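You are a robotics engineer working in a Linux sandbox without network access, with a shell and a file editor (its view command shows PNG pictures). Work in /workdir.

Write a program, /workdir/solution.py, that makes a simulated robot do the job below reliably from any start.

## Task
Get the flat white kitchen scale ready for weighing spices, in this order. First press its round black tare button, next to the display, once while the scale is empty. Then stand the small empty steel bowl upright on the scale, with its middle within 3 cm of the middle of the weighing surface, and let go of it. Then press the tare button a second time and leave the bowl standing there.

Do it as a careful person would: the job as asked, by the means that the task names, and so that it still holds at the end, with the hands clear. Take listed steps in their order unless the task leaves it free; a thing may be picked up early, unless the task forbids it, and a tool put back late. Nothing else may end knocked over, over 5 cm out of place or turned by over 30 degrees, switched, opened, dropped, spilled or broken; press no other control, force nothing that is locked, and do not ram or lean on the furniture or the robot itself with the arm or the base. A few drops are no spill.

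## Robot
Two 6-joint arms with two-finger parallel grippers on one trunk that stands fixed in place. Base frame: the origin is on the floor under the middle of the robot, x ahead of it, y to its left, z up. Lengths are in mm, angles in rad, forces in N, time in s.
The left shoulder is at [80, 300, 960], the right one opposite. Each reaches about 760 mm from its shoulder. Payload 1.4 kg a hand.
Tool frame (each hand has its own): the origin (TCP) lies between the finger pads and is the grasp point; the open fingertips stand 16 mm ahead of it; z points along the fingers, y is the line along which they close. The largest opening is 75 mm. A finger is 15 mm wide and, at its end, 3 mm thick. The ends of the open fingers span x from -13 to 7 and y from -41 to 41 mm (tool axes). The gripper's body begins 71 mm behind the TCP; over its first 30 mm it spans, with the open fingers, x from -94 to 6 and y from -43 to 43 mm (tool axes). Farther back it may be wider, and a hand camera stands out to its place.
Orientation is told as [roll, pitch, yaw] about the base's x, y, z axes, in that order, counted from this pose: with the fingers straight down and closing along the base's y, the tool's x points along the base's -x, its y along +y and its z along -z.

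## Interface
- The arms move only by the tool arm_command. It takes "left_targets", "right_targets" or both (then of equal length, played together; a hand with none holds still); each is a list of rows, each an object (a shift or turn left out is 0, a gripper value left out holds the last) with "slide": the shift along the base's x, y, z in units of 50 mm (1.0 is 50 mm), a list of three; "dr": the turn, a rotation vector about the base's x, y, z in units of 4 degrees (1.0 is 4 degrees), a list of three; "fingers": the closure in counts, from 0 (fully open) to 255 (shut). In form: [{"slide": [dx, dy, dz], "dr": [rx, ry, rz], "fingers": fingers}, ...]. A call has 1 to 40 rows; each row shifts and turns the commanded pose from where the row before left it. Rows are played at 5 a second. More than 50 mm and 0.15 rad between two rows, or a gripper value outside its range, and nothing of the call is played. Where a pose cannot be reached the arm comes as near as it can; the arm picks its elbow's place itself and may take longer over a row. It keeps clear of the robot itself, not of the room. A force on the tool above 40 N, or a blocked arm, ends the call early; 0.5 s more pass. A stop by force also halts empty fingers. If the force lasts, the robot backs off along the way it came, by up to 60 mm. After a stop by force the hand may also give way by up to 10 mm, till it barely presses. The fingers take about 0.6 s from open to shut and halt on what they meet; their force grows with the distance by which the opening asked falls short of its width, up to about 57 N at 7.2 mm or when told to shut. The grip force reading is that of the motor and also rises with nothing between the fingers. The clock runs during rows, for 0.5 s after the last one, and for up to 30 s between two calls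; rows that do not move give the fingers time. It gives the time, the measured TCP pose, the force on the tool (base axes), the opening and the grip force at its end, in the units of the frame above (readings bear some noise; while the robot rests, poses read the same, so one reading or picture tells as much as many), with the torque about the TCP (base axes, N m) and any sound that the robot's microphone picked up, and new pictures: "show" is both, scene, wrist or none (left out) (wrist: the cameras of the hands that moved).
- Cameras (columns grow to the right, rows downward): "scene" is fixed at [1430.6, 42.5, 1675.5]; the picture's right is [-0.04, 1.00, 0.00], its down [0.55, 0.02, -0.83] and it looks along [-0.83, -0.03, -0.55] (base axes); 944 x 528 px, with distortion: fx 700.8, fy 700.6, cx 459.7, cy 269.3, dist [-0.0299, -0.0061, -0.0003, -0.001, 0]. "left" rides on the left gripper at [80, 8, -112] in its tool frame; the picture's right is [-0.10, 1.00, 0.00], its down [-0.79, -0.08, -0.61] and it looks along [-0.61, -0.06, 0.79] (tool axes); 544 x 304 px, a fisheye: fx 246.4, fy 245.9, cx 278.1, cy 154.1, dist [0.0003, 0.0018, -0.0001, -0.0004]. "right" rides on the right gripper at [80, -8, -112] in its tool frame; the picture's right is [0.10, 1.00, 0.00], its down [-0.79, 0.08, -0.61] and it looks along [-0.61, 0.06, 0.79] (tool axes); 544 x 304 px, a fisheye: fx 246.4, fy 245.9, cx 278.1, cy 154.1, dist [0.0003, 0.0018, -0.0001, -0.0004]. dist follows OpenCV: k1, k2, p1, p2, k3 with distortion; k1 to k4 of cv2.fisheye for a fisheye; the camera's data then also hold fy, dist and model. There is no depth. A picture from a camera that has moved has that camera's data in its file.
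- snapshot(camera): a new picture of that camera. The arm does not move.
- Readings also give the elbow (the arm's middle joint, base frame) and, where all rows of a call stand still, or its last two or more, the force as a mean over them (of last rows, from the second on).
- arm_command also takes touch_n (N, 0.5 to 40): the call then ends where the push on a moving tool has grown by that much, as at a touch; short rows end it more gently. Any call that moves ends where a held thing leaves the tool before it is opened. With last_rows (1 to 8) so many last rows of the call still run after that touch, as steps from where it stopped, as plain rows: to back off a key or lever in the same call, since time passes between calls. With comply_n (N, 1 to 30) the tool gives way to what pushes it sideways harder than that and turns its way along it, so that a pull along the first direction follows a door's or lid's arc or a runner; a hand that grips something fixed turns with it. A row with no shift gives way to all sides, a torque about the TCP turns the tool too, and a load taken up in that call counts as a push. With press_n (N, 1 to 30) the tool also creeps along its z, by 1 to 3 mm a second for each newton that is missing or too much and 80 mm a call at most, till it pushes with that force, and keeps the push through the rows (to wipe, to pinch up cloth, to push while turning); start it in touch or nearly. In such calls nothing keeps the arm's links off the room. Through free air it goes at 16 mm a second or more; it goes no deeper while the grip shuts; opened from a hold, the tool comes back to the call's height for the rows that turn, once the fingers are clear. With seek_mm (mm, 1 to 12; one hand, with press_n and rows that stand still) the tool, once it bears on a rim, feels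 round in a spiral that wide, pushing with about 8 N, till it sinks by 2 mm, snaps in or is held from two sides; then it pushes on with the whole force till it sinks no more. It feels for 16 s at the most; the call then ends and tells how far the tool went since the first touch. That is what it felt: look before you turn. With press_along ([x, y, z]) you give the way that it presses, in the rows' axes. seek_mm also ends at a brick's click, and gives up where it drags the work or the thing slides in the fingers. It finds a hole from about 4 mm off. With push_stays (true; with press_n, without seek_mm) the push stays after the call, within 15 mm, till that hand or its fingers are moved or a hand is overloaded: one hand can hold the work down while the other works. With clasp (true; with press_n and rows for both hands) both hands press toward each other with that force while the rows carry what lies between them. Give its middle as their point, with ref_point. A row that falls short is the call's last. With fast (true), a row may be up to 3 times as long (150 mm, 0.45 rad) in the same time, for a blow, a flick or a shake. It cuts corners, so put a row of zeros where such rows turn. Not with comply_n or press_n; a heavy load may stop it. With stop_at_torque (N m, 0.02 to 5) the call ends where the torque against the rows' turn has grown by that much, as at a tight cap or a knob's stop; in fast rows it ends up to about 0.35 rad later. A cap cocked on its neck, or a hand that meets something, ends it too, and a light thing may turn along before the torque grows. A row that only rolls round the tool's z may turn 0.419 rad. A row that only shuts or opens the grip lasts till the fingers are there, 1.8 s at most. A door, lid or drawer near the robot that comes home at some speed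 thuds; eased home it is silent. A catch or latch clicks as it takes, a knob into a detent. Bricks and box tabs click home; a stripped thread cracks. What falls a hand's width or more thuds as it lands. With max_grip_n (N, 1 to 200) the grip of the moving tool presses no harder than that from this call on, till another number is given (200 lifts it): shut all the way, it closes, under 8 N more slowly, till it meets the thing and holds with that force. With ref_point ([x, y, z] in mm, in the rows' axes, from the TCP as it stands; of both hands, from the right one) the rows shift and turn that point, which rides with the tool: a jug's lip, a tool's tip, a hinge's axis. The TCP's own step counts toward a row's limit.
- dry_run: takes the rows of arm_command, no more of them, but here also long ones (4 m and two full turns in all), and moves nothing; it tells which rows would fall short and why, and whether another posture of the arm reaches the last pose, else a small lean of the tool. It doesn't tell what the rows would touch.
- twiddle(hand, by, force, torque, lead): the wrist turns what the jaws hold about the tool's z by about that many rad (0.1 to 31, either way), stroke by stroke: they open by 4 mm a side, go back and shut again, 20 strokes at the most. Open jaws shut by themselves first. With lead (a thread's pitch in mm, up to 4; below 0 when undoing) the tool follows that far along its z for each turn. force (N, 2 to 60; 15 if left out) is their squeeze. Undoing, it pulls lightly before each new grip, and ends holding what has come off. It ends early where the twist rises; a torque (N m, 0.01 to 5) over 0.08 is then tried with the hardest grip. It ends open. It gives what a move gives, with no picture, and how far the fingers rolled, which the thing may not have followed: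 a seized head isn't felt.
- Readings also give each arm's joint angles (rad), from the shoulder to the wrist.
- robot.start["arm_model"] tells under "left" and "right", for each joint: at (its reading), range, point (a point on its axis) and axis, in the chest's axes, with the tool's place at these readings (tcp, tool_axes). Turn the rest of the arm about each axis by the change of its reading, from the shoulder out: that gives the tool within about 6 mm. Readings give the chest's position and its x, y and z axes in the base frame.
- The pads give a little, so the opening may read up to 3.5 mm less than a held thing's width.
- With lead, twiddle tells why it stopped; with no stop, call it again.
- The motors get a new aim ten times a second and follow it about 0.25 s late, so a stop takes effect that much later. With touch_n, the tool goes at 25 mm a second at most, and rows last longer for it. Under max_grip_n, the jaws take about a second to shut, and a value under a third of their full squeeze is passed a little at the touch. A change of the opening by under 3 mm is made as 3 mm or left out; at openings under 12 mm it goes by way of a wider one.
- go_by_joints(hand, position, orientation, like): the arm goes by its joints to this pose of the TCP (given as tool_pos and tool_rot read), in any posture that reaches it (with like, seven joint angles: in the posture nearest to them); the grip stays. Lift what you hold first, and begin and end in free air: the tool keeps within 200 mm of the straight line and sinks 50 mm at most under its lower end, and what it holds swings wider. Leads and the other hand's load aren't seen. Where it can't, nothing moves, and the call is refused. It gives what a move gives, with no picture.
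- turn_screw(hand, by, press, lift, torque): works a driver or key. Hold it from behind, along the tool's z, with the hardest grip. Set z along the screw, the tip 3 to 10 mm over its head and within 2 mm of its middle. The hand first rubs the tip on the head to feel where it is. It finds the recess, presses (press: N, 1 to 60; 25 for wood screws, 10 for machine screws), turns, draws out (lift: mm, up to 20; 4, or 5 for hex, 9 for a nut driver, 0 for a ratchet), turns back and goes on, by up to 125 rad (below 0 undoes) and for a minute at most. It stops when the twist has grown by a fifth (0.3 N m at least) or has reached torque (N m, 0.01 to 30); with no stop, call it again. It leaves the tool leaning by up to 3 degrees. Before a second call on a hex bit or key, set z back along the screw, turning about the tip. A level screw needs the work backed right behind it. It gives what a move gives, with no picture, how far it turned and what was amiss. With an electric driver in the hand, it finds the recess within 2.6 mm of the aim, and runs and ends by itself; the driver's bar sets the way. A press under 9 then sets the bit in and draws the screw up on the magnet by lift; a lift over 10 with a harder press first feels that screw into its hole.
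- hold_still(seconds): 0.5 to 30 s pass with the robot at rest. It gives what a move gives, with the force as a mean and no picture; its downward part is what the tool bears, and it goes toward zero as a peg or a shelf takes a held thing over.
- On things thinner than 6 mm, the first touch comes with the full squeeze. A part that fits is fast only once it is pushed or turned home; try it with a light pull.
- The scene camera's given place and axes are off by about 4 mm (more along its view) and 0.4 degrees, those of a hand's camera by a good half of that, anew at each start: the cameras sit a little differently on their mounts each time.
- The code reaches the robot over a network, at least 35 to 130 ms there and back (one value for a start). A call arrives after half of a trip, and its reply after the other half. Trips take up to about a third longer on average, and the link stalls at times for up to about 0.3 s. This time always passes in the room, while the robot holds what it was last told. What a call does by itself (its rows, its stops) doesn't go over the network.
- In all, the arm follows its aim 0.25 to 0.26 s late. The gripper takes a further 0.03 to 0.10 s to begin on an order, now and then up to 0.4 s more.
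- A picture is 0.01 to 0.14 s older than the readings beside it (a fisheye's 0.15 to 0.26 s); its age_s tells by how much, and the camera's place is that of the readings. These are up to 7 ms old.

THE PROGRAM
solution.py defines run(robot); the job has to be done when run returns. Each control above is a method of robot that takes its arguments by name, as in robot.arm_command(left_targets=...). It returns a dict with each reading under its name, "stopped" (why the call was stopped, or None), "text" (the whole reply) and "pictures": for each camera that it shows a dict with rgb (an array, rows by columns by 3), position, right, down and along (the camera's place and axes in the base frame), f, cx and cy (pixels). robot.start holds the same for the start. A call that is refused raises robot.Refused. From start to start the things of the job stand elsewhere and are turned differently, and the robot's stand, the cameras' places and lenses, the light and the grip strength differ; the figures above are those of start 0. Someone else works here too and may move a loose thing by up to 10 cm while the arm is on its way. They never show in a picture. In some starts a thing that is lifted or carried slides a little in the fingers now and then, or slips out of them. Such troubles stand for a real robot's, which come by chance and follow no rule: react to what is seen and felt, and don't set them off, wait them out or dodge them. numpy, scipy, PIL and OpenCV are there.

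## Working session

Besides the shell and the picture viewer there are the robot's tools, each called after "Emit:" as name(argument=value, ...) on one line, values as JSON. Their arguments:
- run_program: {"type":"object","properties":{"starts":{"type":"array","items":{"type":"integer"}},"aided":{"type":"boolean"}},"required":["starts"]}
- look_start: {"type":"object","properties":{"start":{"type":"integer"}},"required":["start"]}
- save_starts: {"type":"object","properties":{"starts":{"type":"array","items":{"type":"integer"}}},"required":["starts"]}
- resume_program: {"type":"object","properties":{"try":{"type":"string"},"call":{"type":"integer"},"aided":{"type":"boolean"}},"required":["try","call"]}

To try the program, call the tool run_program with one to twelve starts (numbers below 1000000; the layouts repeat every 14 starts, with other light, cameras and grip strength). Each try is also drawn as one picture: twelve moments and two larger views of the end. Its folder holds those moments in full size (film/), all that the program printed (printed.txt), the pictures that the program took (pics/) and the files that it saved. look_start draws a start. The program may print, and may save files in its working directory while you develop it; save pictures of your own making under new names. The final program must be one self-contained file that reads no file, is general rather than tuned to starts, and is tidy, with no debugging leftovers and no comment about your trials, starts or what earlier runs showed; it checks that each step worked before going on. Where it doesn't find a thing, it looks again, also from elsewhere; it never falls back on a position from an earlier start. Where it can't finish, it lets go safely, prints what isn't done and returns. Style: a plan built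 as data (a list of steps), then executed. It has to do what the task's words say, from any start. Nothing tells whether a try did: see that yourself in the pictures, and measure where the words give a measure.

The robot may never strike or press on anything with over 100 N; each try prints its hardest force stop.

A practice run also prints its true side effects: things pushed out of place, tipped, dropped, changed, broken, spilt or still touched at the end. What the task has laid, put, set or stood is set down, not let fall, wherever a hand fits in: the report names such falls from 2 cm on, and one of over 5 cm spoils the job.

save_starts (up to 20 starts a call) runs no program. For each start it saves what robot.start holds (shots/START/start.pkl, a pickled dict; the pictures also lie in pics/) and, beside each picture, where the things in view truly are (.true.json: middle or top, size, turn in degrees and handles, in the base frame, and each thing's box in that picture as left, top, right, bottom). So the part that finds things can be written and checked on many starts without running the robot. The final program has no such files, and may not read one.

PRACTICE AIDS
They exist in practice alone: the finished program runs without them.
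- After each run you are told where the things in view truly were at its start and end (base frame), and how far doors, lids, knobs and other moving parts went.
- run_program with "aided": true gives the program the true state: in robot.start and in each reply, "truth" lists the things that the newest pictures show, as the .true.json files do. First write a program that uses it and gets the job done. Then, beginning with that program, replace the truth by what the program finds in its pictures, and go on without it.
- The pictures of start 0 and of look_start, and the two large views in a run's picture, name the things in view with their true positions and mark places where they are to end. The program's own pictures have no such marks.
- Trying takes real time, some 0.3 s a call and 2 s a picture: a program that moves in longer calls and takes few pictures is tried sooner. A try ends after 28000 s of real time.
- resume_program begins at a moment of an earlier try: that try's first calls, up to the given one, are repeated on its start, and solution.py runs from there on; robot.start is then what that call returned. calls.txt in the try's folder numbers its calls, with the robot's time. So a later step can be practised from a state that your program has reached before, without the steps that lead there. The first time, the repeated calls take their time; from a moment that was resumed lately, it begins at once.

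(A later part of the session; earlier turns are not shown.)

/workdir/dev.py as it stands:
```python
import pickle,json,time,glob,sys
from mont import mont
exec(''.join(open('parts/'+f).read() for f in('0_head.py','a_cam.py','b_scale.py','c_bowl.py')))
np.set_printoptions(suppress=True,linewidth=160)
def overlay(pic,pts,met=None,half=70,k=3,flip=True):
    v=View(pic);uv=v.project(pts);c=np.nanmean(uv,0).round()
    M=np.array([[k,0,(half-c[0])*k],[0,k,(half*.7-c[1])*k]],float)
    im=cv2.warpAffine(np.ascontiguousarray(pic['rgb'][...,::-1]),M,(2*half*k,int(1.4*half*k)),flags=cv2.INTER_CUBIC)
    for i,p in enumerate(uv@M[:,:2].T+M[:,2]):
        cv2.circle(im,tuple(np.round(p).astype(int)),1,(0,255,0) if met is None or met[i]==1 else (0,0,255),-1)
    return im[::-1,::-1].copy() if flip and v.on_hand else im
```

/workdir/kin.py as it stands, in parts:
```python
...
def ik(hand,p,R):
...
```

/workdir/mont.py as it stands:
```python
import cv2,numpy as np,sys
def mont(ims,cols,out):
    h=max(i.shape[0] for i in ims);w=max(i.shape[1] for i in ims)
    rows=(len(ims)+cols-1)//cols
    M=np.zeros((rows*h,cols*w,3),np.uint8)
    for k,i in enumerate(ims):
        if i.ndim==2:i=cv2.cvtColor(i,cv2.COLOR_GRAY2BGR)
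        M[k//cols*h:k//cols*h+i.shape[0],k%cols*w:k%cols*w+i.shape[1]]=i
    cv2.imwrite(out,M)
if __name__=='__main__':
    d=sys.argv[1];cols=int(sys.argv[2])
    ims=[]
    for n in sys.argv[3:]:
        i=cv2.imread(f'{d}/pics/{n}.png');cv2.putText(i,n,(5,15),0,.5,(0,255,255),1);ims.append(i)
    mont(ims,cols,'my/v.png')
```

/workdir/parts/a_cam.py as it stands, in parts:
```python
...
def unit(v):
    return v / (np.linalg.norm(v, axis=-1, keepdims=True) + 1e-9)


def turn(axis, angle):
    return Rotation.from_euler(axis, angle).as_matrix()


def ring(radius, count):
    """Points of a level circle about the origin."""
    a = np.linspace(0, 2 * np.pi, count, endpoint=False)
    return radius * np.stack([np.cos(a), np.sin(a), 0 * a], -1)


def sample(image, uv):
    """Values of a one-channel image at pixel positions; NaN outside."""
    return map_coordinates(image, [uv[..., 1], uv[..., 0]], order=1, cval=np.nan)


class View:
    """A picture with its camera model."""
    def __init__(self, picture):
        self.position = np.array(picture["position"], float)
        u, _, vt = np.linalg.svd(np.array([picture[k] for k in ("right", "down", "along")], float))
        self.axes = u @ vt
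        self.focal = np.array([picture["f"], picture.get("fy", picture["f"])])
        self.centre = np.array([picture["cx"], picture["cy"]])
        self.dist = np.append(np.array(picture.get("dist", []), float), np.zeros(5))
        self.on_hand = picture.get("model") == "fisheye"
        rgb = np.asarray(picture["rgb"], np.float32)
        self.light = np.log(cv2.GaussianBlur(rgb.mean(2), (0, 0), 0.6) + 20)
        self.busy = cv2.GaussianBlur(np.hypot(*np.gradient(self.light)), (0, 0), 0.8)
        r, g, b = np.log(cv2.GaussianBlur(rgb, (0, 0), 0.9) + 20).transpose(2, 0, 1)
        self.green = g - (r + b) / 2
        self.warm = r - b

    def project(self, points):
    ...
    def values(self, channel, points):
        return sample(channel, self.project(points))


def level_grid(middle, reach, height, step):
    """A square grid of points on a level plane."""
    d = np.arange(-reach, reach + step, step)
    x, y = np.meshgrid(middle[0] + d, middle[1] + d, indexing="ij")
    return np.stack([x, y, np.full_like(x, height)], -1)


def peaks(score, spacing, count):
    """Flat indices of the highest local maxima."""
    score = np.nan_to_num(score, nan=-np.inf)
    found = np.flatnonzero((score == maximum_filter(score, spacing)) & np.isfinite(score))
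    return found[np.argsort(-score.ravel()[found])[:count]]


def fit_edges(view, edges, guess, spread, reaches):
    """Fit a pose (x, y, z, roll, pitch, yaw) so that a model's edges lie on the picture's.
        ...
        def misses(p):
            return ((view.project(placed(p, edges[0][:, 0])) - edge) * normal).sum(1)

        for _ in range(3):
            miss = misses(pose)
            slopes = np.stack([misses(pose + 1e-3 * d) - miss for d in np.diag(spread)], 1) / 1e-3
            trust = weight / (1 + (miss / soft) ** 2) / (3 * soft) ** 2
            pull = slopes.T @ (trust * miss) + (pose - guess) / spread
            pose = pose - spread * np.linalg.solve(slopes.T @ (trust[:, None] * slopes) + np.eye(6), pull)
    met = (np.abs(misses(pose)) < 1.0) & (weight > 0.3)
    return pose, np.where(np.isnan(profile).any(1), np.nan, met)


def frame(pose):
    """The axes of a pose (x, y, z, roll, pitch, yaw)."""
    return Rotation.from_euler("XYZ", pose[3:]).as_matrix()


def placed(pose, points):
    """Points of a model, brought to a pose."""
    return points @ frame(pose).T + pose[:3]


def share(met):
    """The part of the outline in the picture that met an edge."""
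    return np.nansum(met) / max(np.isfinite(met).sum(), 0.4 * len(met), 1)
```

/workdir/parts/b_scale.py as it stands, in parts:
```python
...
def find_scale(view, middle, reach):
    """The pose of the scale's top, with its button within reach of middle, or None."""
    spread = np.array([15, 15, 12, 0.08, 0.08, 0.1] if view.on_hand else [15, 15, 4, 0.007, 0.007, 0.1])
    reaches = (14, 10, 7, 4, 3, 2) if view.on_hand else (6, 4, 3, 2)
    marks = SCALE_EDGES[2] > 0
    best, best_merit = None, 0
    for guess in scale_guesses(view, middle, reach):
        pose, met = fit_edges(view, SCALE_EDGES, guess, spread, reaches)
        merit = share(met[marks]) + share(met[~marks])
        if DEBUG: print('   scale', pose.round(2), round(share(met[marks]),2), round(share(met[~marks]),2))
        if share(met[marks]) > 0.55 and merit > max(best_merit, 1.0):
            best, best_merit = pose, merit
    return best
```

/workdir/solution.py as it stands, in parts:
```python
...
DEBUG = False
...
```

```bash
cd /workdir; cat > parts/0_head.py <<'E'
"""Tare the kitchen scale, stand the steel bowl on it, and tare it again.

Lengths are in mm and angles in rad. The scene camera gives rough places. As the hands do not lie
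quite where they are read, each last approach is steered by what the hand's own camera sees.
"""
import cv2
import numpy as np
from scipy.interpolate import PchipInterpolator
from scipy.ndimage import map_coordinates, maximum_filter
from scipy.spatial.transform import Rotation

UP = np.array([0.0, 0.0, 1.0])
TABLE_Z = 900.0

# The scale, in a frame at the middle of its top.
SCALE_HEIGHT = 18.0
SCALE_HALF, SCALE_CORNER = (85.0, 110.0), 21.0
DISPLAY_AT, DISPLAY_HALF = np.array([0.0, -86.0, 0.0]), (30.0, 12.0)
BUTTON_AT, BUTTON_RADIUS = np.array([55.0, -86.0, 3.0]), 9.0
PAN_AT = np.array([0.0, 18.0, 0.0])

# The bowl; its wall is given as radius and height.
BOWL_HEIGHT, BOWL_MOUTH = 37.0, 36.0
BOWL_WALL = np.array([[20, 4], [26.5, 8], [31, 14], [34.3, 24], [37, 35]], float)
BOWL_FLARE = np.radians(14)

# The robot.
SIDES = {"left": 1, "right": -1}
UPPER_ARM, FOREARM = 264.0, 252.0
FINGERS_DOWN = np.diag([-1.0, 1.0, -1.0])
FULL_GAP = 75.0
TRAVEL_Z = 1020.0


class Unfinished(Exception):
    """A step could not be done."""


E
cat > parts/c_bowl.py <<'E'
# ---------------------------------------------------------------- finding the bowl

BOWL_PATCH = np.vstack([ring(r, n) for r, n in ((6, 4), (14, 10), (22, 16), (30, 26), (43, 28), (53, 24))])[:, :2]


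def bowl_edges(view, guess):
    """The edges of the rim and of the wall's silhouette, as seen with the rim's middle near guess."""
    eye = (view.position - guess[:3]) @ frame(guess)
    toward = np.arctan2(eye[1], eye[0])
    out = ring(1, 48) @ turn("z", toward).T
    points, normals, tangents = [BOWL_MOUTH * out], [out], [np.cross(UP, out)]
    z = np.linspace(BOWL_WALL[0, 1], BOWL_WALL[-1, 1], 20)
    wall = PchipInterpolator(BOWL_WALL[:, 1], BOWL_WALL[:, 0])
    r, flare, z = wall(z), wall(z, 1), z - BOWL_HEIGHT
    cosine = (r + flare * (eye[2] - z)) / np.hypot(eye[0], eye[1])
    shown = np.abs(cosine) < 1
    for side in (1, -1):
        a = toward + side * np.arccos(cosine[shown])
        points.append(np.stack([r[shown] * np.cos(a), r[shown] * np.sin(a), z[shown]], -1))
        normals.append(unit(np.stack([np.cos(a), np.sin(a), -flare[shown]], -1)))
        tangents.append(unit(np.cross(normals[-1], eye - points[-1])))
    points, normals, tangents = np.vstack(points), np.vstack(normals), np.vstack(tangents)
    sign = (np.arange(len(points)) < len(out)).astype(float)
    return np.stack([points, points + 0.5 * tangents], 1), points + 0.5 * normals, sign


def bowl_likeness(view, places):
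    """How much the picture looks like the empty steel bowl with its rim's middle at these places.

    Seen through its mouth, the wall is dark, most of all at the sides, and the floor is light;
    the inside is full of reflections, and the worktop around it is plain.
    """
    eye = view.position - places
    toward = unit(eye * [1, 1, 0])
    near, side = BOWL_PATCH.T
    uv = view.project(places[:, None] + near[:, None] * toward[:, None] + side[:, None] * np.cross(UP, toward)[:, None])
    inside = np.hypot(near, side) < BOWL_MOUTH
    outer_wall = ~inside & (near > 0) & (np.abs(side) < 33)
    floor = 27 * np.hypot(eye[:, :1], eye[:, 1:2]) / np.maximum(eye[:, 2:], 1)
    wall = np.clip((np.hypot(near - floor, 1.15 * side) - 22) / 10, 0, 1)
    darkness = (0.5 + 0.5 * (side / 30) ** 2) * np.clip(1.1 + near / 70, 0, 1)
    shade = np.where(inside, -0.12 - wall * darkness, -0.3 * outer_wall)
    light, busy = sample(view.light, uv), sample(view.busy, uv)
    seen = np.isfinite(light)

    def mean(values, where):
        return np.where(where, values, 0).sum(1) / (where.sum(1) + 1e-9)

    light, shade = light - mean(light, seen)[:, None], shade - mean(shade, seen)[:, None]
    match = mean(light * shade, seen) / np.sqrt((mean(light ** 2, seen) + 0.01) * mean(shade ** 2, seen) + 1e-9)
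    texture = mean(busy, seen & inside) - mean(busy, seen & ~inside & ~outer_wall)
    return (match + 0.45 * np.minimum(texture, 1.6)) * (match > 0.1) * (seen.mean(1) > 0.6)


def steel_tint(view, pose):
    """From 0 to 1, how near the colour within the rim is to that of steel on this worktop."""
    inside = placed(pose, np.vstack([ring(r, r) for r in (6, 14, 22, 30)]))
    around = placed(pose, ring(52, 36))
    tint = [np.median(np.nan_to_num(view.values(c, inside) - np.median(np.nan_to_num(view.values(c, around)))))
            for c in (view.green, view.warm)]
    return float(np.prod(np.clip([(0.1 - abs(tint[0] - 0.01)) / 0.04, (0.25 - abs(tint[1] - 0.06)) / 0.1], 0, 1)))


def fit_bowl(view, guess, tilt_spread):
    """The bowl's pose near a guess, and the parts of its rim and of its silhouette that were met."""
    spread = np.array([15, 15, 10 if view.on_hand else 1, tilt_spread, tilt_spread, 1e-4])
    edges = bowl_edges(view, guess)
    pose, met = fit_edges(view, edges, guess, spread, (12, 9, 6, 4, 3) if view.on_hand else (5, 4, 3, 2, 2))
    return pose, share(met[edges[2] > 0]), share(met[edges[2] == 0])


def find_bowl(view, middle, reach, rim_z):
    """The pose of the rim's middle of the upright bowl within reach of middle, or None."""
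    guesses = []
    for dz in (-21, -14, -7, 0, 7) if view.on_hand else (0,):
        grid = level_grid(middle, reach, rim_z + dz, 5.0)
        score = np.array([bowl_likeness(view, row) for row in grid]) * within_reach(grid)
        guesses += [(score.ravel()[i], grid.reshape(-1, 3)[i]) for i in peaks(score, 7, 10)]
    best, best_merit = None, 1.85
    for _, at in sorted(guesses, key=lambda g: -g[0])[:10]:
        pose, rim, wall = fit_bowl(view, np.r_[at, 0, 0, 0], 0.04 if view.on_hand else 0.007)
        merit = (bowl_likeness(view, pose[None, :3])[0] + rim + 0.5 * wall) * steel_tint(view, pose)
        CANDS.append((merit, pose, rim, wall))  # DEV
        if merit > best_merit:
            best, best_merit = pose, merit
    note("find_bowl", view.on_hand, best, best_merit)  # DEV
    return best


def follow_bowl(view, guess, tilt_spread=0.04):
    """The bowl's pose in a close picture, if it is still near the guess, or None."""
    shifts = np.vstack([np.zeros(3), 7 * np.eye(3), -7 * np.eye(3)])
    fits = [fit_bowl(view, guess + np.r_[shift, 0, 0, 0], tilt_spread) for shift in shifts]
    pose, rim, wall = max(fits, key=lambda fit: fit[1] + fit[2])
    note("follow_bowl", pose[:3], pose[:3] - guess[:3], np.degrees(pose[3:5]), np.array([rim, wall]) * 100)  # DEV
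    return pose if rim + wall > 0.9 else None


E
cat > parts/d_arm.py <<'E'
# ---------------------------------------------------------------- the arms

def shoulder(hand):
    return np.array([60.0, 300.0 * SIDES[hand], 960.0])


def within_reach(points):
    """Whether these places lie before the robot, near enough for one of its hands."""
    nearest = np.min([np.linalg.norm(points - shoulder(hand), axis=-1) for hand in SIDES], axis=0)
    return (nearest < 800) & (points[..., 0] > 250)


def bearing(hand, point):
    return np.arctan2(*(point - shoulder(hand))[1::-1])


def tool_axes(heading, tilt, lean=0.0, roll=0.0):
    """The tool tilted outward from straight down along a heading, leant sideways and rolled."""
    return turn("z", heading) @ turn("x", lean) @ turn("y", -tilt) @ FINGERS_DOWN @ turn("z", roll)


def comfortable(hand, position, axes):
    """Whether a pose leaves the elbow bent and the wrist short of its end."""
    knuckle = position - axes @ [44.5, 0, 166] - shoulder(hand)
    out = unit(knuckle * [1, 1, 0])
    link = unit(np.array([axes[:, 2] @ out, axes[2, 2]]))
    wrist = np.array([knuckle @ out - 20, knuckle[2]]) - 74 * link
    span = np.linalg.norm(wrist)
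    if span > UPPER_ARM + FOREARM - 26:
        return False
    forearm = np.arctan2(wrist[1], wrist[0]) - np.arccos(
        np.clip((span ** 2 + FOREARM ** 2 - UPPER_ARM ** 2) / (2 * span * FOREARM), -1, 1))
    return forearm - np.arctan2(link[1], link[0]) < 1.7


class Arm:
    """One arm, moved from the pose that it reads."""

    def __init__(self, link, hand):
        self.link, self.hand = link, hand
        self.camera_shift = np.zeros(3)

    @property
    def position(self):
        return np.array(self.link.state[self.hand + "_tool_pos"], float)

    @property
    def axes(self):
        return Rotation.from_euler("xyz", self.link.state[self.hand + "_tool_rot"]).as_matrix() @ FINGERS_DOWN

    @property
    def gap(self):
        return self.link.state[self.hand + "_finger_gap"]

    def shift(self, by, axes=None, pace=30.0, gap=None, rest=0):
        """Shift the tool and turn it to axes, easing in and out; pace is the longest row. True unless stopped."""
        by = np.asarray(by, float)
        spin = np.zeros(3) if axes is None else Rotation.from_matrix(axes @ self.axes.T).as_rotvec()
        count = int(np.ceil(np.pi / 2 * max(np.linalg.norm(by) / pace, np.linalg.norm(spin) / 0.13, 0.1)))
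        parts = np.r_[np.diff(-np.cos(np.linspace(0, np.pi, count + 1))) / 2, np.zeros(rest)]
        rows = [{"slide": (part * by / 50).tolist(), "dr": (part * spin / np.radians(4)).tolist()} for part in parts]
        if gap is not None:
            rows[0]["fingers"] = round(255 * (1 - gap / FULL_GAP))
        for first in range(0, len(rows), 40):
            reply = self.link.call("arm_command", **{self.hand + "_targets": rows[first:first + 40]})
            if reply["stopped"]:
                return False
        return True

    def move(self, position, axes=None, **how):
        return self.shift(position - self.position, axes, **how)

    def rise(self):
        """Up to where the hand clears all that is on the worktop, drawing in as it goes."""
        height = TRAVEL_Z - self.position[2]
        if height > 10:
            stretched = not comfortable(self.hand, self.position + height * UP, self.axes)
            inward = unit((shoulder(self.hand) - self.position) * [1, 1, 0])
            self.shift(height * (UP + 0.45 * stretched * inward), pace=25)

    def travel(self, position, axes, gap=None):
        """Go to a pose over the worktop, and come to rest there."""
        if np.linalg.norm((position - self.position)[:2]) > 60:
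            self.rise()
        if not self.move(position, axes, pace=45, gap=gap, rest=2):
            raise Unfinished(f"the {self.hand} hand was stopped on its way")

    def park(self):
        self.travel(shoulder(self.hand) + [250, 70 * SIDES[self.hand], TRAVEL_Z + 20 - 960],
                    tool_axes(0.25 * SIDES[self.hand], 0.3))

    def look(self):
        view = self.link.look(self.hand)
        view.position += self.axes @ self.camera_shift
        return view


class Link:
    """The calls to the robot, with its last readings and the clicks that it has heard."""

    def __init__(self, robot):
        self.robot, self.state, self.clicks = robot, dict(robot.start), 0

    def call(self, name, **arguments):
        reply = getattr(self.robot, name)(**arguments)
        record(name, arguments, reply)  # DEV
        self.state.update(reply)
        self.clicks += sum(line.count("click") for line in reply["text"].splitlines() if line.startswith("heard"))
        return reply

    def look(self, camera):
        return View(self.call("snapshot", camera=camera)["pictures"][camera])


E
cat > parts/e_job.py <<'E'
# ---------------------------------------------------------------- the job

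def flat(vector):
    return float(np.hypot(vector[0], vector[1]))


def least_tilt(hand, pose_for, lowest, highest):
    """The smallest tilt (given in degrees) at which pose_for(tilt) is comfortable, or None."""
    return next((t for t in np.radians(np.arange(lowest, highest + 1)) if comfortable(hand, *pose_for(t))), None)


def grip_pose(hand, rim, side, tilt):
    """The tool's pose that pinches the bowl's wall on its left (1) or right (-1), leant along its flare."""
    heading = bearing(hand, rim) + side * 0.2
    return rim + turn("z", heading) @ [-5, 33.5 * side, -7], tool_axes(heading, tilt, lean=-side * BOWL_FLARE)


def viewing_pose(hand, point):
    """A pose from which the hand's camera looks steeply down on a point, clear of the fingers."""
    heading = bearing(hand, point)

    def pose_for(tilt):
        slant = tilt + 0.35
        axes = tool_axes(heading, tilt)
        eye = point + turn("z", heading) @ np.array([-np.tan(slant), 0, 1]) * (215 - 150 * tilt)
        return eye - axes @ [80, 0, -112], axes

    return pose_for(least_tilt(hand, pose_for, 15, 42) or np.radians(42))


class Job:
    def __init__(self, robot):
        self.link = Link(robot)
        self.arms = {hand: Arm(self.link, hand) for hand in SIDES}
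        self.scale = None
        self.bowl = None

    def raise_hands(self):
        for arm in self.arms.values():
            arm.rise()

    def survey(self):
        view = View(self.link.robot.start["pictures"]["scene"])
        self.scale = find_scale(view, [550, 0], 550)
        bowl = find_bowl(view, [550, 0], 550, TABLE_Z + BOWL_HEIGHT)
        if bowl is None or self.scale is None:
            for arm in self.arms.values():
                arm.park()
            view = self.link.look("scene")
            self.scale = find_scale(view, [550, 0], 550)
            bowl = find_bowl(view, [550, 0], 550, TABLE_Z + BOWL_HEIGHT)
        self.bowl = bowl[:3]

    def press_tare(self):
        button = placed(self.scale, BUTTON_AT)
        button[2] = TABLE_Z + SCALE_HEIGHT + BUTTON_AT[2]
        arm = self.arms["left" if button[1] > 0 else "right"]
        heading = bearing(arm.hand, button)
        side = np.sign(np.cross(button - shoulder(arm.hand), placed(self.scale, PAN_AT) - button)[2]) or 1
        tip = np.array([0, -3 * side, 16])
        short = turn("z", heading) @ [-2, 0, 0]

        def pose_for(tilt, height=45):
            axes = tool_axes(heading, tilt, roll=side * np.pi / 2)
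            return button + height * UP - axes @ tip, axes

        tilt = least_tilt(arm.hand, pose_for, 25, 50)
        note("press tilt", np.degrees(tilt))  # DEV
        position, axes = pose_for(tilt, 85)
        arm.travel(position + 12 * short, axes, gap=FULL_GAP)
        for height in (45, 28, 18, 10, None):
            view = arm.look()
            scale = find_scale(view, button, 70)
            to_go = placed(scale, BUTTON_AT) + short - arm.position - arm.axes @ tip
            note("to button", to_go, display_width(view, scale))  # DEV
            if height:
                arm.shift(to_go + height * UP, axes, pace=15, gap=0, rest=2)
        clicks = self.link.clicks
        depth = 4
        arm.shift(to_go - depth * UP, pace=4)
        while self.link.clicks == clicks and depth < 22:
            arm.shift(-4 * UP)
            depth += 4
        note("depth", depth, self.link.clicks - clicks)  # DEV
        arm.shift(-3 * UP)
        arm.shift((depth + 60) * UP, pace=20, rest=2)
        view = arm.look()
        note("display", display_width(view, find_scale(view, button, 70)), self.link.clicks - clicks)  # DEV
        arm.park()

    def stand_bowl(self):
        arm, side = self.arms["left"], 1
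        goal = placed(self.scale, PAN_AT)
        goal[2] = TABLE_Z + SCALE_HEIGHT + BOWL_HEIGHT
        tilt = least_tilt(arm.hand, lambda t: grip_pose(arm.hand, goal + 10 * UP, side, t), 35, 54)
        note("grip tilt", np.degrees(tilt))  # DEV
        for _ in range(3):
            arm.travel(*viewing_pose(arm.hand, self.bowl), gap=FULL_GAP)
            bowl = find_bowl(arm.look(), self.bowl, 150, self.bowl[2])
            if bowl is None:
                arm.park()
                self.bowl = find_bowl(self.link.look("scene"), self.bowl, 150, self.bowl[2])[:3]
                continue
            self.bowl[:2] = bowl[:2]
            for height, back in ((65, 25), (42, 0), (30, 0)):
                position, axes = grip_pose(arm.hand, bowl[:3], side, tilt)
                arm.move(position + height * UP - back * unit(axes[:, 2] * [1, 1, 0]), axes, pace=20, gap=42, rest=2)
                bowl = follow_bowl(arm.look(), np.r_[bowl[:3], 0, 0, 0])
                if bowl is None:
                    break
            if bowl is not None:
                break
        position, axes = grip_pose(arm.hand, bowl[:3], side, tilt)
        arm.move(position, pace=8, rest=1)
        follow_bowl(arm.look(), bowl)
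        arm.shift(np.zeros(3), gap=0, rest=2)
        held = arm.axes.T @ (bowl[:3] - arm.position), arm.axes.T
        floor_z = arm.position[2]

        def in_hand():
            guess = np.r_[arm.position + arm.axes @ held[0], Rotation.from_matrix(arm.axes @ held[1]).as_euler("XYZ")]
            return follow_bowl(arm.look(), guess, 0.1)

        in_hand()
        arm.shift(45 * UP, pace=10, rest=1)
        in_hand()
        position, axes = grip_pose(arm.hand, goal, side, tilt)
        position[2] = floor_z + SCALE_HEIGHT + 16
        arm.move(position, axes, pace=18, rest=2)
        in_hand()
        for _ in range(9):
            arm.shift(-5 * UP)
            if _ % 2:
                in_hand()
        arm.shift(np.zeros(3), gap=35, rest=1)
        arm.shift(55 * UP - 25 * unit(axes[:, 2] * [1, 1, 0]), pace=10, rest=2)
        follow_bowl(arm.look(), np.r_[goal, 0, 0, 0])
        arm.travel(*viewing_pose(arm.hand, goal))
        view = arm.look()
        bowl, scale = find_bowl(view, goal, 80, goal[2]), find_scale(view, placed(self.scale, BUTTON_AT), 80)
        if bowl is not None and scale is not None:
            note("on pan", (bowl[:3] - placed(scale, PAN_AT)) @ frame(scale))  # DEV
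        arm.park()


def run(robot):
    job = Job(robot)
    plan = [("raise the hands", job.raise_hands),
            ("find the scale and the bowl", job.survey),
            ("press tare with the scale empty", job.press_tare),
            ("stand the bowl on the scale", job.stand_bowl),
            ("press tare with the bowl on the scale", job.press_tare)]
    for name, step in plan:
        note("STEP", name)  # DEV
        step()
E
cat > parts/z_dev.py <<'E'


import pickle
LOG = []; CANDS = []
np.set_printoptions(suppress=True, precision=1, linewidth=200)
def note(*a):
    print('  ', *[round(float(x), 2) if isinstance(x, (float, np.floating)) else x for x in a]); LOG.append(('note', a, None))
def record(name, args, reply):
    LOG.append((name, args, reply))
    extra = [l[:160] for l in reply['text'].split('\n') if not l.startswith(('left_', 'right_', 'chest', 'clock', 'left joints allow', 'right joints allow', 'truth'))]
    if name == 'arm_command':
        h = 'left' if 'left_targets' in args else 'right'
        d = np.sum([r['slide'] for r in args[h + '_targets']], 0) * 50
        print(len([l for l in LOG if l[0] != 'note']), reply['clock'], h[0], d, '->', reply[h + '_tool_pos'], 'gap', reply[h + '_finger_gap'], reply['stopped'] or '', extra or '')
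    else:
        t = [th for th in reply.get('truth', []) if th['name'] == 'small steel bowl']
        if t and args.get('camera') != 'right': print('      truth', t[0]['centre'], t[0]['tilt'], extra or '')
_run = run
def run(robot):
    LOG.append(('start', None, robot.start))
    try:
        _run(robot)
    finally:
        pickle.dump(LOG, open('log.pkl', 'wb'))
E
python3 - <<'E'
s=open('parts/a_cam.py').read()
s=s.replace("self.busy = cv2.GaussianBlur(np.hypot(*np.gradient(self.light)), (0, 0), 0.8)","self.busy = np.log(cv2.GaussianBlur(np.hypot(*np.gradient(self.light)), (0, 0), 0.8) + 0.01)")
s=s.replace("    met = (np.abs(misses(pose)) < 1.0) & (weight > 0.3)","    near = max(1.0, 1.1 * view.focal[0] / np.linalg.norm(pose[:3] - view.position))\n    met = (np.abs(misses(pose)) < near) & (weight > 0.3)")
open('parts/a_cam.py','w').write(s)
s=open('parts/b_scale.py').read()
s=s.replace("        if DEBUG: print('   scale', pose.round(2), round(share(met[marks]),2), round(share(met[~marks]),2))\n","")
s=s.replace("    return best\n","    note('find_scale', view.on_hand, None if best is None else np.r_[best[:3], np.degrees(best[3:])], best_merit)  # DEV\n    return best\n")
s+='''def display_width(view, scale):
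    """The width of what the display shows: a lone digit with its unit is the narrowest."""
    x, y = np.meshgrid(np.arange(-28, 28.1, 0.5), np.arange(-8, 8.1, 1.0), indexing="ij")
    light = np.nan_to_num(view.values(view.light, placed(scale, np.stack([x, y, 0 * x], -1) + DISPLAY_AT)))
    inked = x[(light < np.percentile(light, 70) - 0.35).sum(1) >= 2, 0]
    return np.ptp(inked) if len(inked) else 0.0


'''
open('parts/b_scale.py','w').write(s)
E
cat > build.sh <<'E'
#!/bin/bash
cd /workdir/parts
if [ "$1" = final ]; then cat 0_head.py a_cam.py b_scale.py c_bowl.py d_arm.py e_job.py | grep -v '# DEV$' > ../solution.py
else cat 0_head.py a_cam.py b_scale.py c_bowl.py d_arm.py e_job.py z_dev.py $1 > ../solution.py; fi
python3 -m py_compile ../solution.py
E
chmod +x build.sh; ./build.sh
sed -i "s/'c_bowl.py')/'c_bowl.py','d_arm.py','e_job.py','z_dev.py')/" dev.py
cat > t9.py <<'E'
exec(open('dev.py').read())
import kin
for y in(-72,-22,28):
    goal=np.array([600,y,955.]);t=least_tilt('left',lambda t:grip_pose('left',goal+10*UP,1,t),35,54)
    print(y,np.degrees(t),kin.ik('left',*grip_pose('left',goal+10*UP,1,t))[0]*100)
for b in([393,195,937],[437,34,937],[567,261,937],[600,-72,955],[380,300,937],[650,300,937]):
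    p,R=viewing_pose('left',np.array(b,float));q,e=kin.ik('left',p,R);print(b,p,np.degrees(np.arccos(-R[2,2])).round(),q*100,round(e))
E
python3 t9.py
```

```text
-72 53.0 [ 52.3  87.7  92.   39.8 152.2  26.7]
-22 46.0 [ 44.4  85.4  88.9  57.2 148.   25.1]
28 41.0 [ 36.3  81.9  90.5  67.6 145.2  23.4]
[393, 195, 937] [ 376.8  200.1 1025.3] 15.0 [ 30.6  17.1 144.7 126.2 157.1   0. ] 0
[437, 34, 937] [ 419.    46.7 1022.4] 19.0 [ 61.5  57.9  89.7 133.4 157.1   0. ] 0
[567, 261, 937] [ 535.7  263.4 1018.3] 26.0 [  7.7  60.9  89.2 118.7 157.1   0. ] 0
[600, -72, 955] [ 547.6  -35.9 1030.3] 42.0 [ 60.3 101.1  24.  113.9 157.1   0. ] 5
[380, 300, 937] [ 363.   300.  1025.3] 15.0 [  0.    5.7 157.4 124.9 157.1   0. ] 0
[650, 300, 937] [ 596.7  300.  1013.5] 38.0 [  0.   64.2  93.5  90.1 157.1   0. ] 0
```

```bash
cd /workdir; sed -i 's/UPPER_ARM + FOREARM - 26/UPPER_ARM + FOREARM - 19/' parts/d_arm.py; sed -i 's/least_tilt(hand, pose_for, 15, 42) or np.radians(42)/least_tilt(hand, pose_for, 15, 52) or np.radians(52)/' parts/e_job.py; python3 t9.py | head -7; ./build.sh
```

```text
-72 51.0 [ 52.1  91.7  82.4  48.7 151.1  26.4]
-22 45.0 [ 44.3  87.7  83.7  61.7 147.5  24.8]
28 39.0 [ 36.1  86.9  79.8  76.7 144.2  22.8]
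[393, 195, 937] [ 376.8  200.1 1025.3] 15.0 [ 30.6  17.1 144.7 126.2 157.1   0. ] 0
[437, 34, 937] [ 420.1   45.9 1023.1] 18.0 [ 61.5  61.5  83.3 137.9 157.1   0. ] 0
[567, 261, 937] [ 537.1  263.3 1018.9] 25.0 [  7.7  64.7  82.3 123.6 157.1   0. ] 0
[600, -72, 955] [ 536.7  -28.4 1029.3] 46.0 [ 60.3  72.   81.2  80.6 157.1   0. ] 0
```

Emit:
run_program(starts=[4], aided=true)

```text
start 4: the program ran to its end; ended at 97 s after 69 calls; force stops 0; side effects: none; picture: runs/008_start4/film.png
truly, at the start (base frame, mm): kitchen scale tare button middle [655.0, -176.0, 919.0], slid to -0.0 (shut 0.0, open 2.0); small steel bowl middle [567.0, 261.0, 918.0], turned 56.0 degrees; kitchen scale pan top [600.0, -72.0, 918.0], turned 0.0 degrees; kitchen scale middle [600.0, -90.0, 909.0], turned 0.0 degrees; spoon middle [665.0, 150.0, 909.0], turned 86.0 degrees; small dough ball middle [698.0, 379.0, 914.0]
truly, at the end (base frame, mm): kitchen scale tare button middle [655.0, -176.0, 919.0], slid to -0.0 (shut 0.0, open 2.0); small steel bowl middle [602.0, -67.0, 936.0], turned 27.0 degrees; kitchen scale pan top [600.0, -72.0, 918.0], turned 0.0 degrees; small dough ball middle [698.0, 379.0, 914.0]; kitchen scale middle [600.0, -90.0, 909.0], turned 0.0 degrees; spoon middle [665.0, 150.0, 909.0], turned 86.0 degrees
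truly, parts that move: kitchen scale tare button slides from 0 (shut) to 2 (open) mm: -0 at the start, -0 to 1.7 on the way, -0 at the end; dial turns from 0 (shut) to 355 (open) degrees: 0 at the start, 0 to 0 on the way, 0 at the end
w_bowl [607.8 -61.1 956.7] [ 3.2 -2.8 -3. ] [-0.9  2.5] [62.5 82.5]
42 59.5 l [ 0.  0. -5.] -> [615.0, -27.0, 949.8] gap 3.5  
43 60.3 l [ 0.  0. -5.] -> [614.9, -26.9, 944.2] gap 3.5  
      truth [596.0, -64.0, 938.0] 2 ['taken']
   follow_bowl [607.3 -60.7 944.3] [ 3.3 -2.9 -3. ] [-0.7  1.9] [68.8 92.5]
45 61.5 l [ 0.  0. -5.] -> [616.0, -27.8, 942.4] gap 3.5  
46 62.3 l [ 0.  0. -5.] -> [618.6, -29.4, 942.3] gap 3.5  
      truth [600.0, -67.0, 937.0] 3 ['taken']
   follow_bowl [610.7 -62.8 942.3] [ 3.  -2.4 -3.1] [-1.9  0.2] [68.8 97.5]
48 63.4 l [ 0.  0. -5.] -> [620.5, -30.4, 941.9] gap 3.5  
49 64.6 l [0. 0. 0.] -> [620.4, -30.3, 941.6] gap 34.6  
50 67.7 l [-20.9  13.7  55. ] -> [598.8, -17.3, 972.5] gap 34.6  
      truth [602.0, -67.0, 936.0] 0 ['taken']
   follow_bowl [603.9 -56.4 948.4] [-0.3  6.5 -6.6] [1.  1.9] [31.2 62.5]
52 70.0 l [-58.5  -3.   56.8] -> [538.5, -19.1, 1025.5] gap 34.6  
      truth [602.0, -67.0, 936.0] 0 ['taken']
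   find_bowl True [608.1 -58.7 939.4   0.    0.    0. ] 2.03
   find_scale True [602.4 -80.1 901.4   3.    2.8   0.8] 1.49
   on pan [ 4.2  5.3 37. ]
54 74.9 l [-228.5  389.1   14.5] -> [311.3, 369.7, 1050.0] gap 34.6  
   STEP press tare with the bowl on the scale
   press tilt 37.0
55 78.9 r [316.  198.1 -26.8] -> [626.9, -175.5, 1024.0] gap 74.5  
   find_scale True [611.9 -83.3 924.9   1.5  -1.5  -3.2] 1.95
   to button [ 26.    1.1 -82.7] 41.0
57 81.3 r [ 26.    1.1 -37.7] -> [651.9, -173.4, 986.9] gap 0.0  
   find_scale True [611.  -83.8 924.3   1.7  -2.   -3.2] 1.98
   to button [  0.2  -1.4 -46. ] 41.0
59 83.1 r [  0.2  -1.4 -18. ] -> [653.3, -173.9, 957.2] gap 0.0  
   find_scale True [610.6 -84.9 925.2   1.5  -2.   -3.3] 1.96
   to button [ -1.6  -2.  -14.9] 41.0
61 84.7 r [-1.6 -2.   3.1] -> [651.6, -175.4, 959.1] gap 0.0  
   find_scale True [610.6 -86.5 925.6   1.8  -2.   -3.2] 1.95
   to button [  0.1  -2.1 -16.9] 41.0
63 86.2 r [ 0.1 -2.1 -6.9] -> [652.1, -176.5, 953.0] gap 0.0  
   find_scale True [610.6 -86.5 925.4   1.7  -2.   -3.2] 1.95
   to button [ -0.6  -1.  -10.9] 41.5
65 88.4 r [ -0.6  -1.  -14.9] -> [651.6, -177.6, 942.7] gap 0.0  
66 89.3 r [ 0.  0. -4.] -> [652.7, -177.3, 941.3] gap 0.0  ['heard: click']
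   depth 8 1
67 90.1 r [ 0.  0. -3.] -> [653.3, -177.2, 941.0] gap 0.0  
68 92.4 r [ 0.  0. 68.] -> [650.0, -177.5, 1013.2] gap 0.0  
   find_scale True [612.4 -85.  924.8   1.8  -1.5  -3.4] 1.97
   display 29.5 1
70 96.7 r [-340.  -192.5   26.8] -> [314.4, -370.7, 1034.9] gap 0.0
```

```bash
cd /workdir; d=$(ls -d runs/* | tail -1); cat $d/printed.txt | cut -c1-200 | sed -E 's/ +/ /g' | head -120
```

```text
 STEP raise the hands
2 2.5 l [-57.6 -0.5 128.1] -> [245.9, 300.7, 1016.9] gap 74.9 
3 5.1 r [-61. -0.1 135.5] -> [246.3, -299.7, 1017.2] gap 74.9 
 STEP find the scale and the bowl
 find_scale False [604.4 -80.9 913.8 0.3 0. 0.6] 1.91
 find_bowl False [569.2 266.8 937. 0. -0. -0. ] 2.55
 STEP press tare with the scale empty
 press tilt 37.0
4 11.9 r [383.5 126.5 3.4] -> [628.5, -175.6, 1027.7] gap 74.9 
 find_scale True [612.2 -83. 924.8 1.3 -1.5 -3.2] 1.95
 to button [ 24.5 1.7 -86.1] 29.0
6 14.5 r [ 24.5 1.7 -41.1] -> [652.5, -172.5, 985.8] gap 0.0 
 find_scale True [611.4 -84.9 924.1 1.6 -1.7 -3.3] 1.95
 to button [ -0. -3.3 -45. ] 29.5
8 16.2 r [ -0. -3.3 -17. ] -> [653.7, -174.1, 955.6] gap 0.0 
 find_scale True [611.1 -86.3 924.9 1.5 -2. -3.2] 1.95
 to button [ -1.4 -3.2 -13.6] 29.0
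10 17.8 r [-1.4 -3.2 4.4] -> [652.1, -176.7, 961.9] gap 0.0 
 find_scale True [611.1 -86.3 925.7 1.6 -1.8 -3.5] 1.96
 to button [ -0.5 -1. -19.7] 29.0
12 19.6 r [-0.5 -1. -9.7] -> [652.2, -176.8, 955.7] gap 0.0 
 find_scale True [611. -86.6 925.2 1.6 -1.8 -3.4] 1.95
 to button [ -0.6 -1.1 -14. ] 29.0
14 22.2 r [ -0.6 -1.1 -18. ] -> [652.7, -177.6, 940.8] gap 0.0 ['heard: click']
 depth 4 1
15 23.0 r [ 0. 0. -3.] -> [653.3, -177.2, 940.4] gap 0.0 
16 25.3 r [ 0. 0. 64.] -> [650.5, -178.3, 1007.9] gap 0.0 
 find_scale True [612.8 -85.4 924.7 1.6 -1.6 -3.5] 1.98
 display 29.5 1
18 26.5 r [-5.3 -1.1 12.1] -> [645.1, -178.8, 1007.4] gap 0.0 
19 30.5 r [-335.1 -191.2 32.6] -> [314.8, -370.9, 1047.8] gap 0.0 
 STEP stand the bowl on the scale
 grip tilt 51.0
20 33.8 l [292.5 -32.3 0.8] -> [534.9, 269.7, 1025.1] gap 74.9 
 truth [567.0, 261.0, 918.0] 0 ['taken']
 find_bowl True [564.3 263.4 926.3 0. 0. 0. ] 2.17
22 37.1 l [ -4.7 27.9 -40.8] -> [533.8, 296.2, 975.8] gap 42.0 
 truth [567.0, 261.0, 918.0] 0 ['taken']
 follow_bowl [568.9 263.4 922.3] [ 4.5 0. -4. ] [-0. 2.3] [66.7 97.2]
24 39.1 l [ 25.8 -0.2 -18.5] -> [554.8, 296.8, 960.5] gap 42.0 
 truth [567.0, 261.0, 918.0] 0 ['taken']
 follow_bowl [571.3 262.9 922.7] [ 2.4 -0.5 0.3] [-0. 2.8] [ 52.1 100. ]
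26 40.8 l [ 7.3 -1.3 -14.8] -> [564.2, 296.5, 948.2] gap 42.0 
 truth [567.0, 261.0, 918.0] 0 ['taken']
 follow_bowl [569.7 263. 925.1] [-1.6 0. 2.4] [-0.9 0.7] [ 43.8 100. ]
28 43.1 l [ -3.7 -1. -30.1] -> [563.9, 295.8, 923.2] gap 42.0 
 truth [567.0, 261.0, 918.0] 0 ['taken']
 follow_bowl [573.6 261.4 922. ] [ 3.9 -1.6 -3. ] [-0.9 2.4] [70.8 97.5]
30 44.8 l [0. 0. 0.] -> [564.0, 295.3, 922.0] gap 3.8 
 truth [566.0, 261.0, 919.0] 3 ['taken']
 follow_bowl [573.1 261.9 922.1] [ 3.4 -1.1 -3. ] [-1.5 2.1] [60.4 95. ]
32 47.4 l [ 0. 0. 45.] -> [559.3, 294.6, 948.0] gap 3.5 
 truth [561.0, 261.0, 944.0] 3 ['taken']
 follow_bowl [568.7 261.5 947.7] [ 3.6 -0.8 -3.2] [-1.6 4.4] [60.4 92.5]
34 54.5 l [ 53. -324.6 8. ] -> [615.8, -26.7, 969.7] gap 3.5 
 truth [596.0, -64.0, 964.0] 2 ['taken']
 follow_bowl [608.2 -60.9 969.9] [ 3.2 -3.2 -2.9] [-1. 2.1] [60.4 87.5]
36 55.6 l [ 0. 0. -5.] -> [616.5, -26.5, 967.6] gap 3.5 
37 56.4 l [ 0. 0. -5.] -> [617.1, -27.4, 966.9] gap 3.5 
 truth [598.0, -65.0, 961.0] 2 ['taken']
 follow_bowl [608.6 -60.8 966.5] [ 2.4 -2.4 -3.4] [-1.1 1.9] [66.7 87.5]
39 57.5 l [ 0. 0. -5.] -> [615.5, -26.8, 959.9] gap 3.5 
40 58.4 l [ 0. 0. -5.] -> [615.5, -27.3, 956.7] gap 3.5 
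 truth [596.0, -64.0, 951.0] 2 ['taken']
 follow_bowl [607.8 -61.1 956.7] [ 3.2 -2.8 -3. ] [-0.9 2.5] [62.5 82.5]
42 59.5 l [ 0. 0. -5.] -> [615.0, -27.0, 949.8] gap 3.5 
43 60.3 l [ 0. 0. -5.] -> [614.9, -26.9, 944.2] gap 3.5 
 truth [596.0, -64.0, 938.0] 2 ['taken']
 follow_bowl [607.3 -60.7 944.3] [ 3.3 -2.9 -3. ] [-0.7 1.9] [68.8 92.5]
45 61.5 l [ 0. 0. -5.] -> [616.0, -27.8, 942.4] gap 3.5 
46 62.3 l [ 0. 0. -5.] -> [618.6, -29.4, 942.3] gap 3.5 
 truth [600.0, -67.0, 937.0] 3 ['taken']
 follow_bowl [610.7 -62.8 942.3] [ 3. -2.4 -3.1] [-1.9 0.2] [68.8 97.5]
48 63.4 l [ 0. 0. -5.] -> [620.5, -30.4, 941.9] gap 3.5 
49 64.6 l [0. 0. 0.] -> [620.4, -30.3, 941.6] gap 34.6 
50 67.7 l [-20.9 13.7 55. ] -> [598.8, -17.3, 972.5] gap 34.6 
 truth [602.0, -67.0, 936.0] 0 ['taken']
 follow_bowl [603.9 -56.4 948.4] [-0.3 6.5 -6.6] [1. 1.9] [31.2 62.5]
52 70.0 l [-58.5 -3. 56.8] -> [538.5, -19.1, 1025.5] gap 34.6 
 truth [602.0, -67.0, 936.0] 0 ['taken']
 find_bowl True [608.1 -58.7 939.4 0. 0. 0. ] 2.03
 find_scale True [602.4 -80.1 901.4 3. 2.8 0.8] 1.49
 on pan [ 4.2 5.3 37. ]
54 74.9 l [-228.5 389.1 14.5] -> [311.3, 369.7, 1050.0] gap 34.6 
 STEP press tare with the bowl on the scale
 press tilt 37.0
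55 78.9 r [316. 198.1 -26.8] -> [626.9, -175.5, 1024.0] gap 74.5 
 find_scale True [611.9 -83.3 924.9 1.5 -1.5 -3.2] 1.95
 to button [ 26. 1.1 -82.7] 41.0
57 81.3 r [ 26. 1.1 -37.7] -> [651.9, -173.4, 986.9] gap 0.0 
 find_scale True [611. -83.8 924.3 1.7 -2. -3.2] 1.98
 to button [ 0.2 -1.4 -46. ] 41.0
59 83.1 r [ 0.2 -1.4 -18. ] -> [653.3, -173.9, 957.2] gap 0.0 
 find_scale True [610.6 -84.9 925.2 1.5 -2. -3.3] 1.96
 to button [ -1.6 -2. -14.9] 41.0
61 84.7 r [-1.6 -2. 3.1] -> [651.6, -175.4, 959.1] gap 0.0 
 find_scale True [610.6 -86.5 925.6 1.8 -2. -3.2] 1.95
 to button [ 0.1 -2.1 -16.9] 41.0
63 86.2 r [ 0.1 -2.1 -6.9] -> [652.1, -176.5, 953.0] gap 0.0 
 find_scale True [610.6 -86.5 925.4 1.7 -2. -3.2] 1.95
 to button [ -0.6 -1. -10.9] 41.5
65 88.4 r [ -0.6 -1. -14.9] -> [651.6, -177.6, 942.7] gap 0.0 
66 89.3 r [ 0. 0. -4.] -> [652.7, -177.3, 941.3] gap 0.0 ['heard: click']
 depth 8 1
67 90.1 r [ 0. 0. -3.] -> [653.3, -177.2, 941.0] gap 0.0 
68 92.4 r [ 0. 0. 68.] -> [650.0, -177.5, 1013.2] gap 0.0 
 find_scale True [612.4 -85. 924.8 1.8 -1.5 -3.4] 1.97
 display 29.5 1
70 96.7 r [-340. -192.5 26.8] -> [314.4, -370.7, 1034.9] gap 0.0 
```

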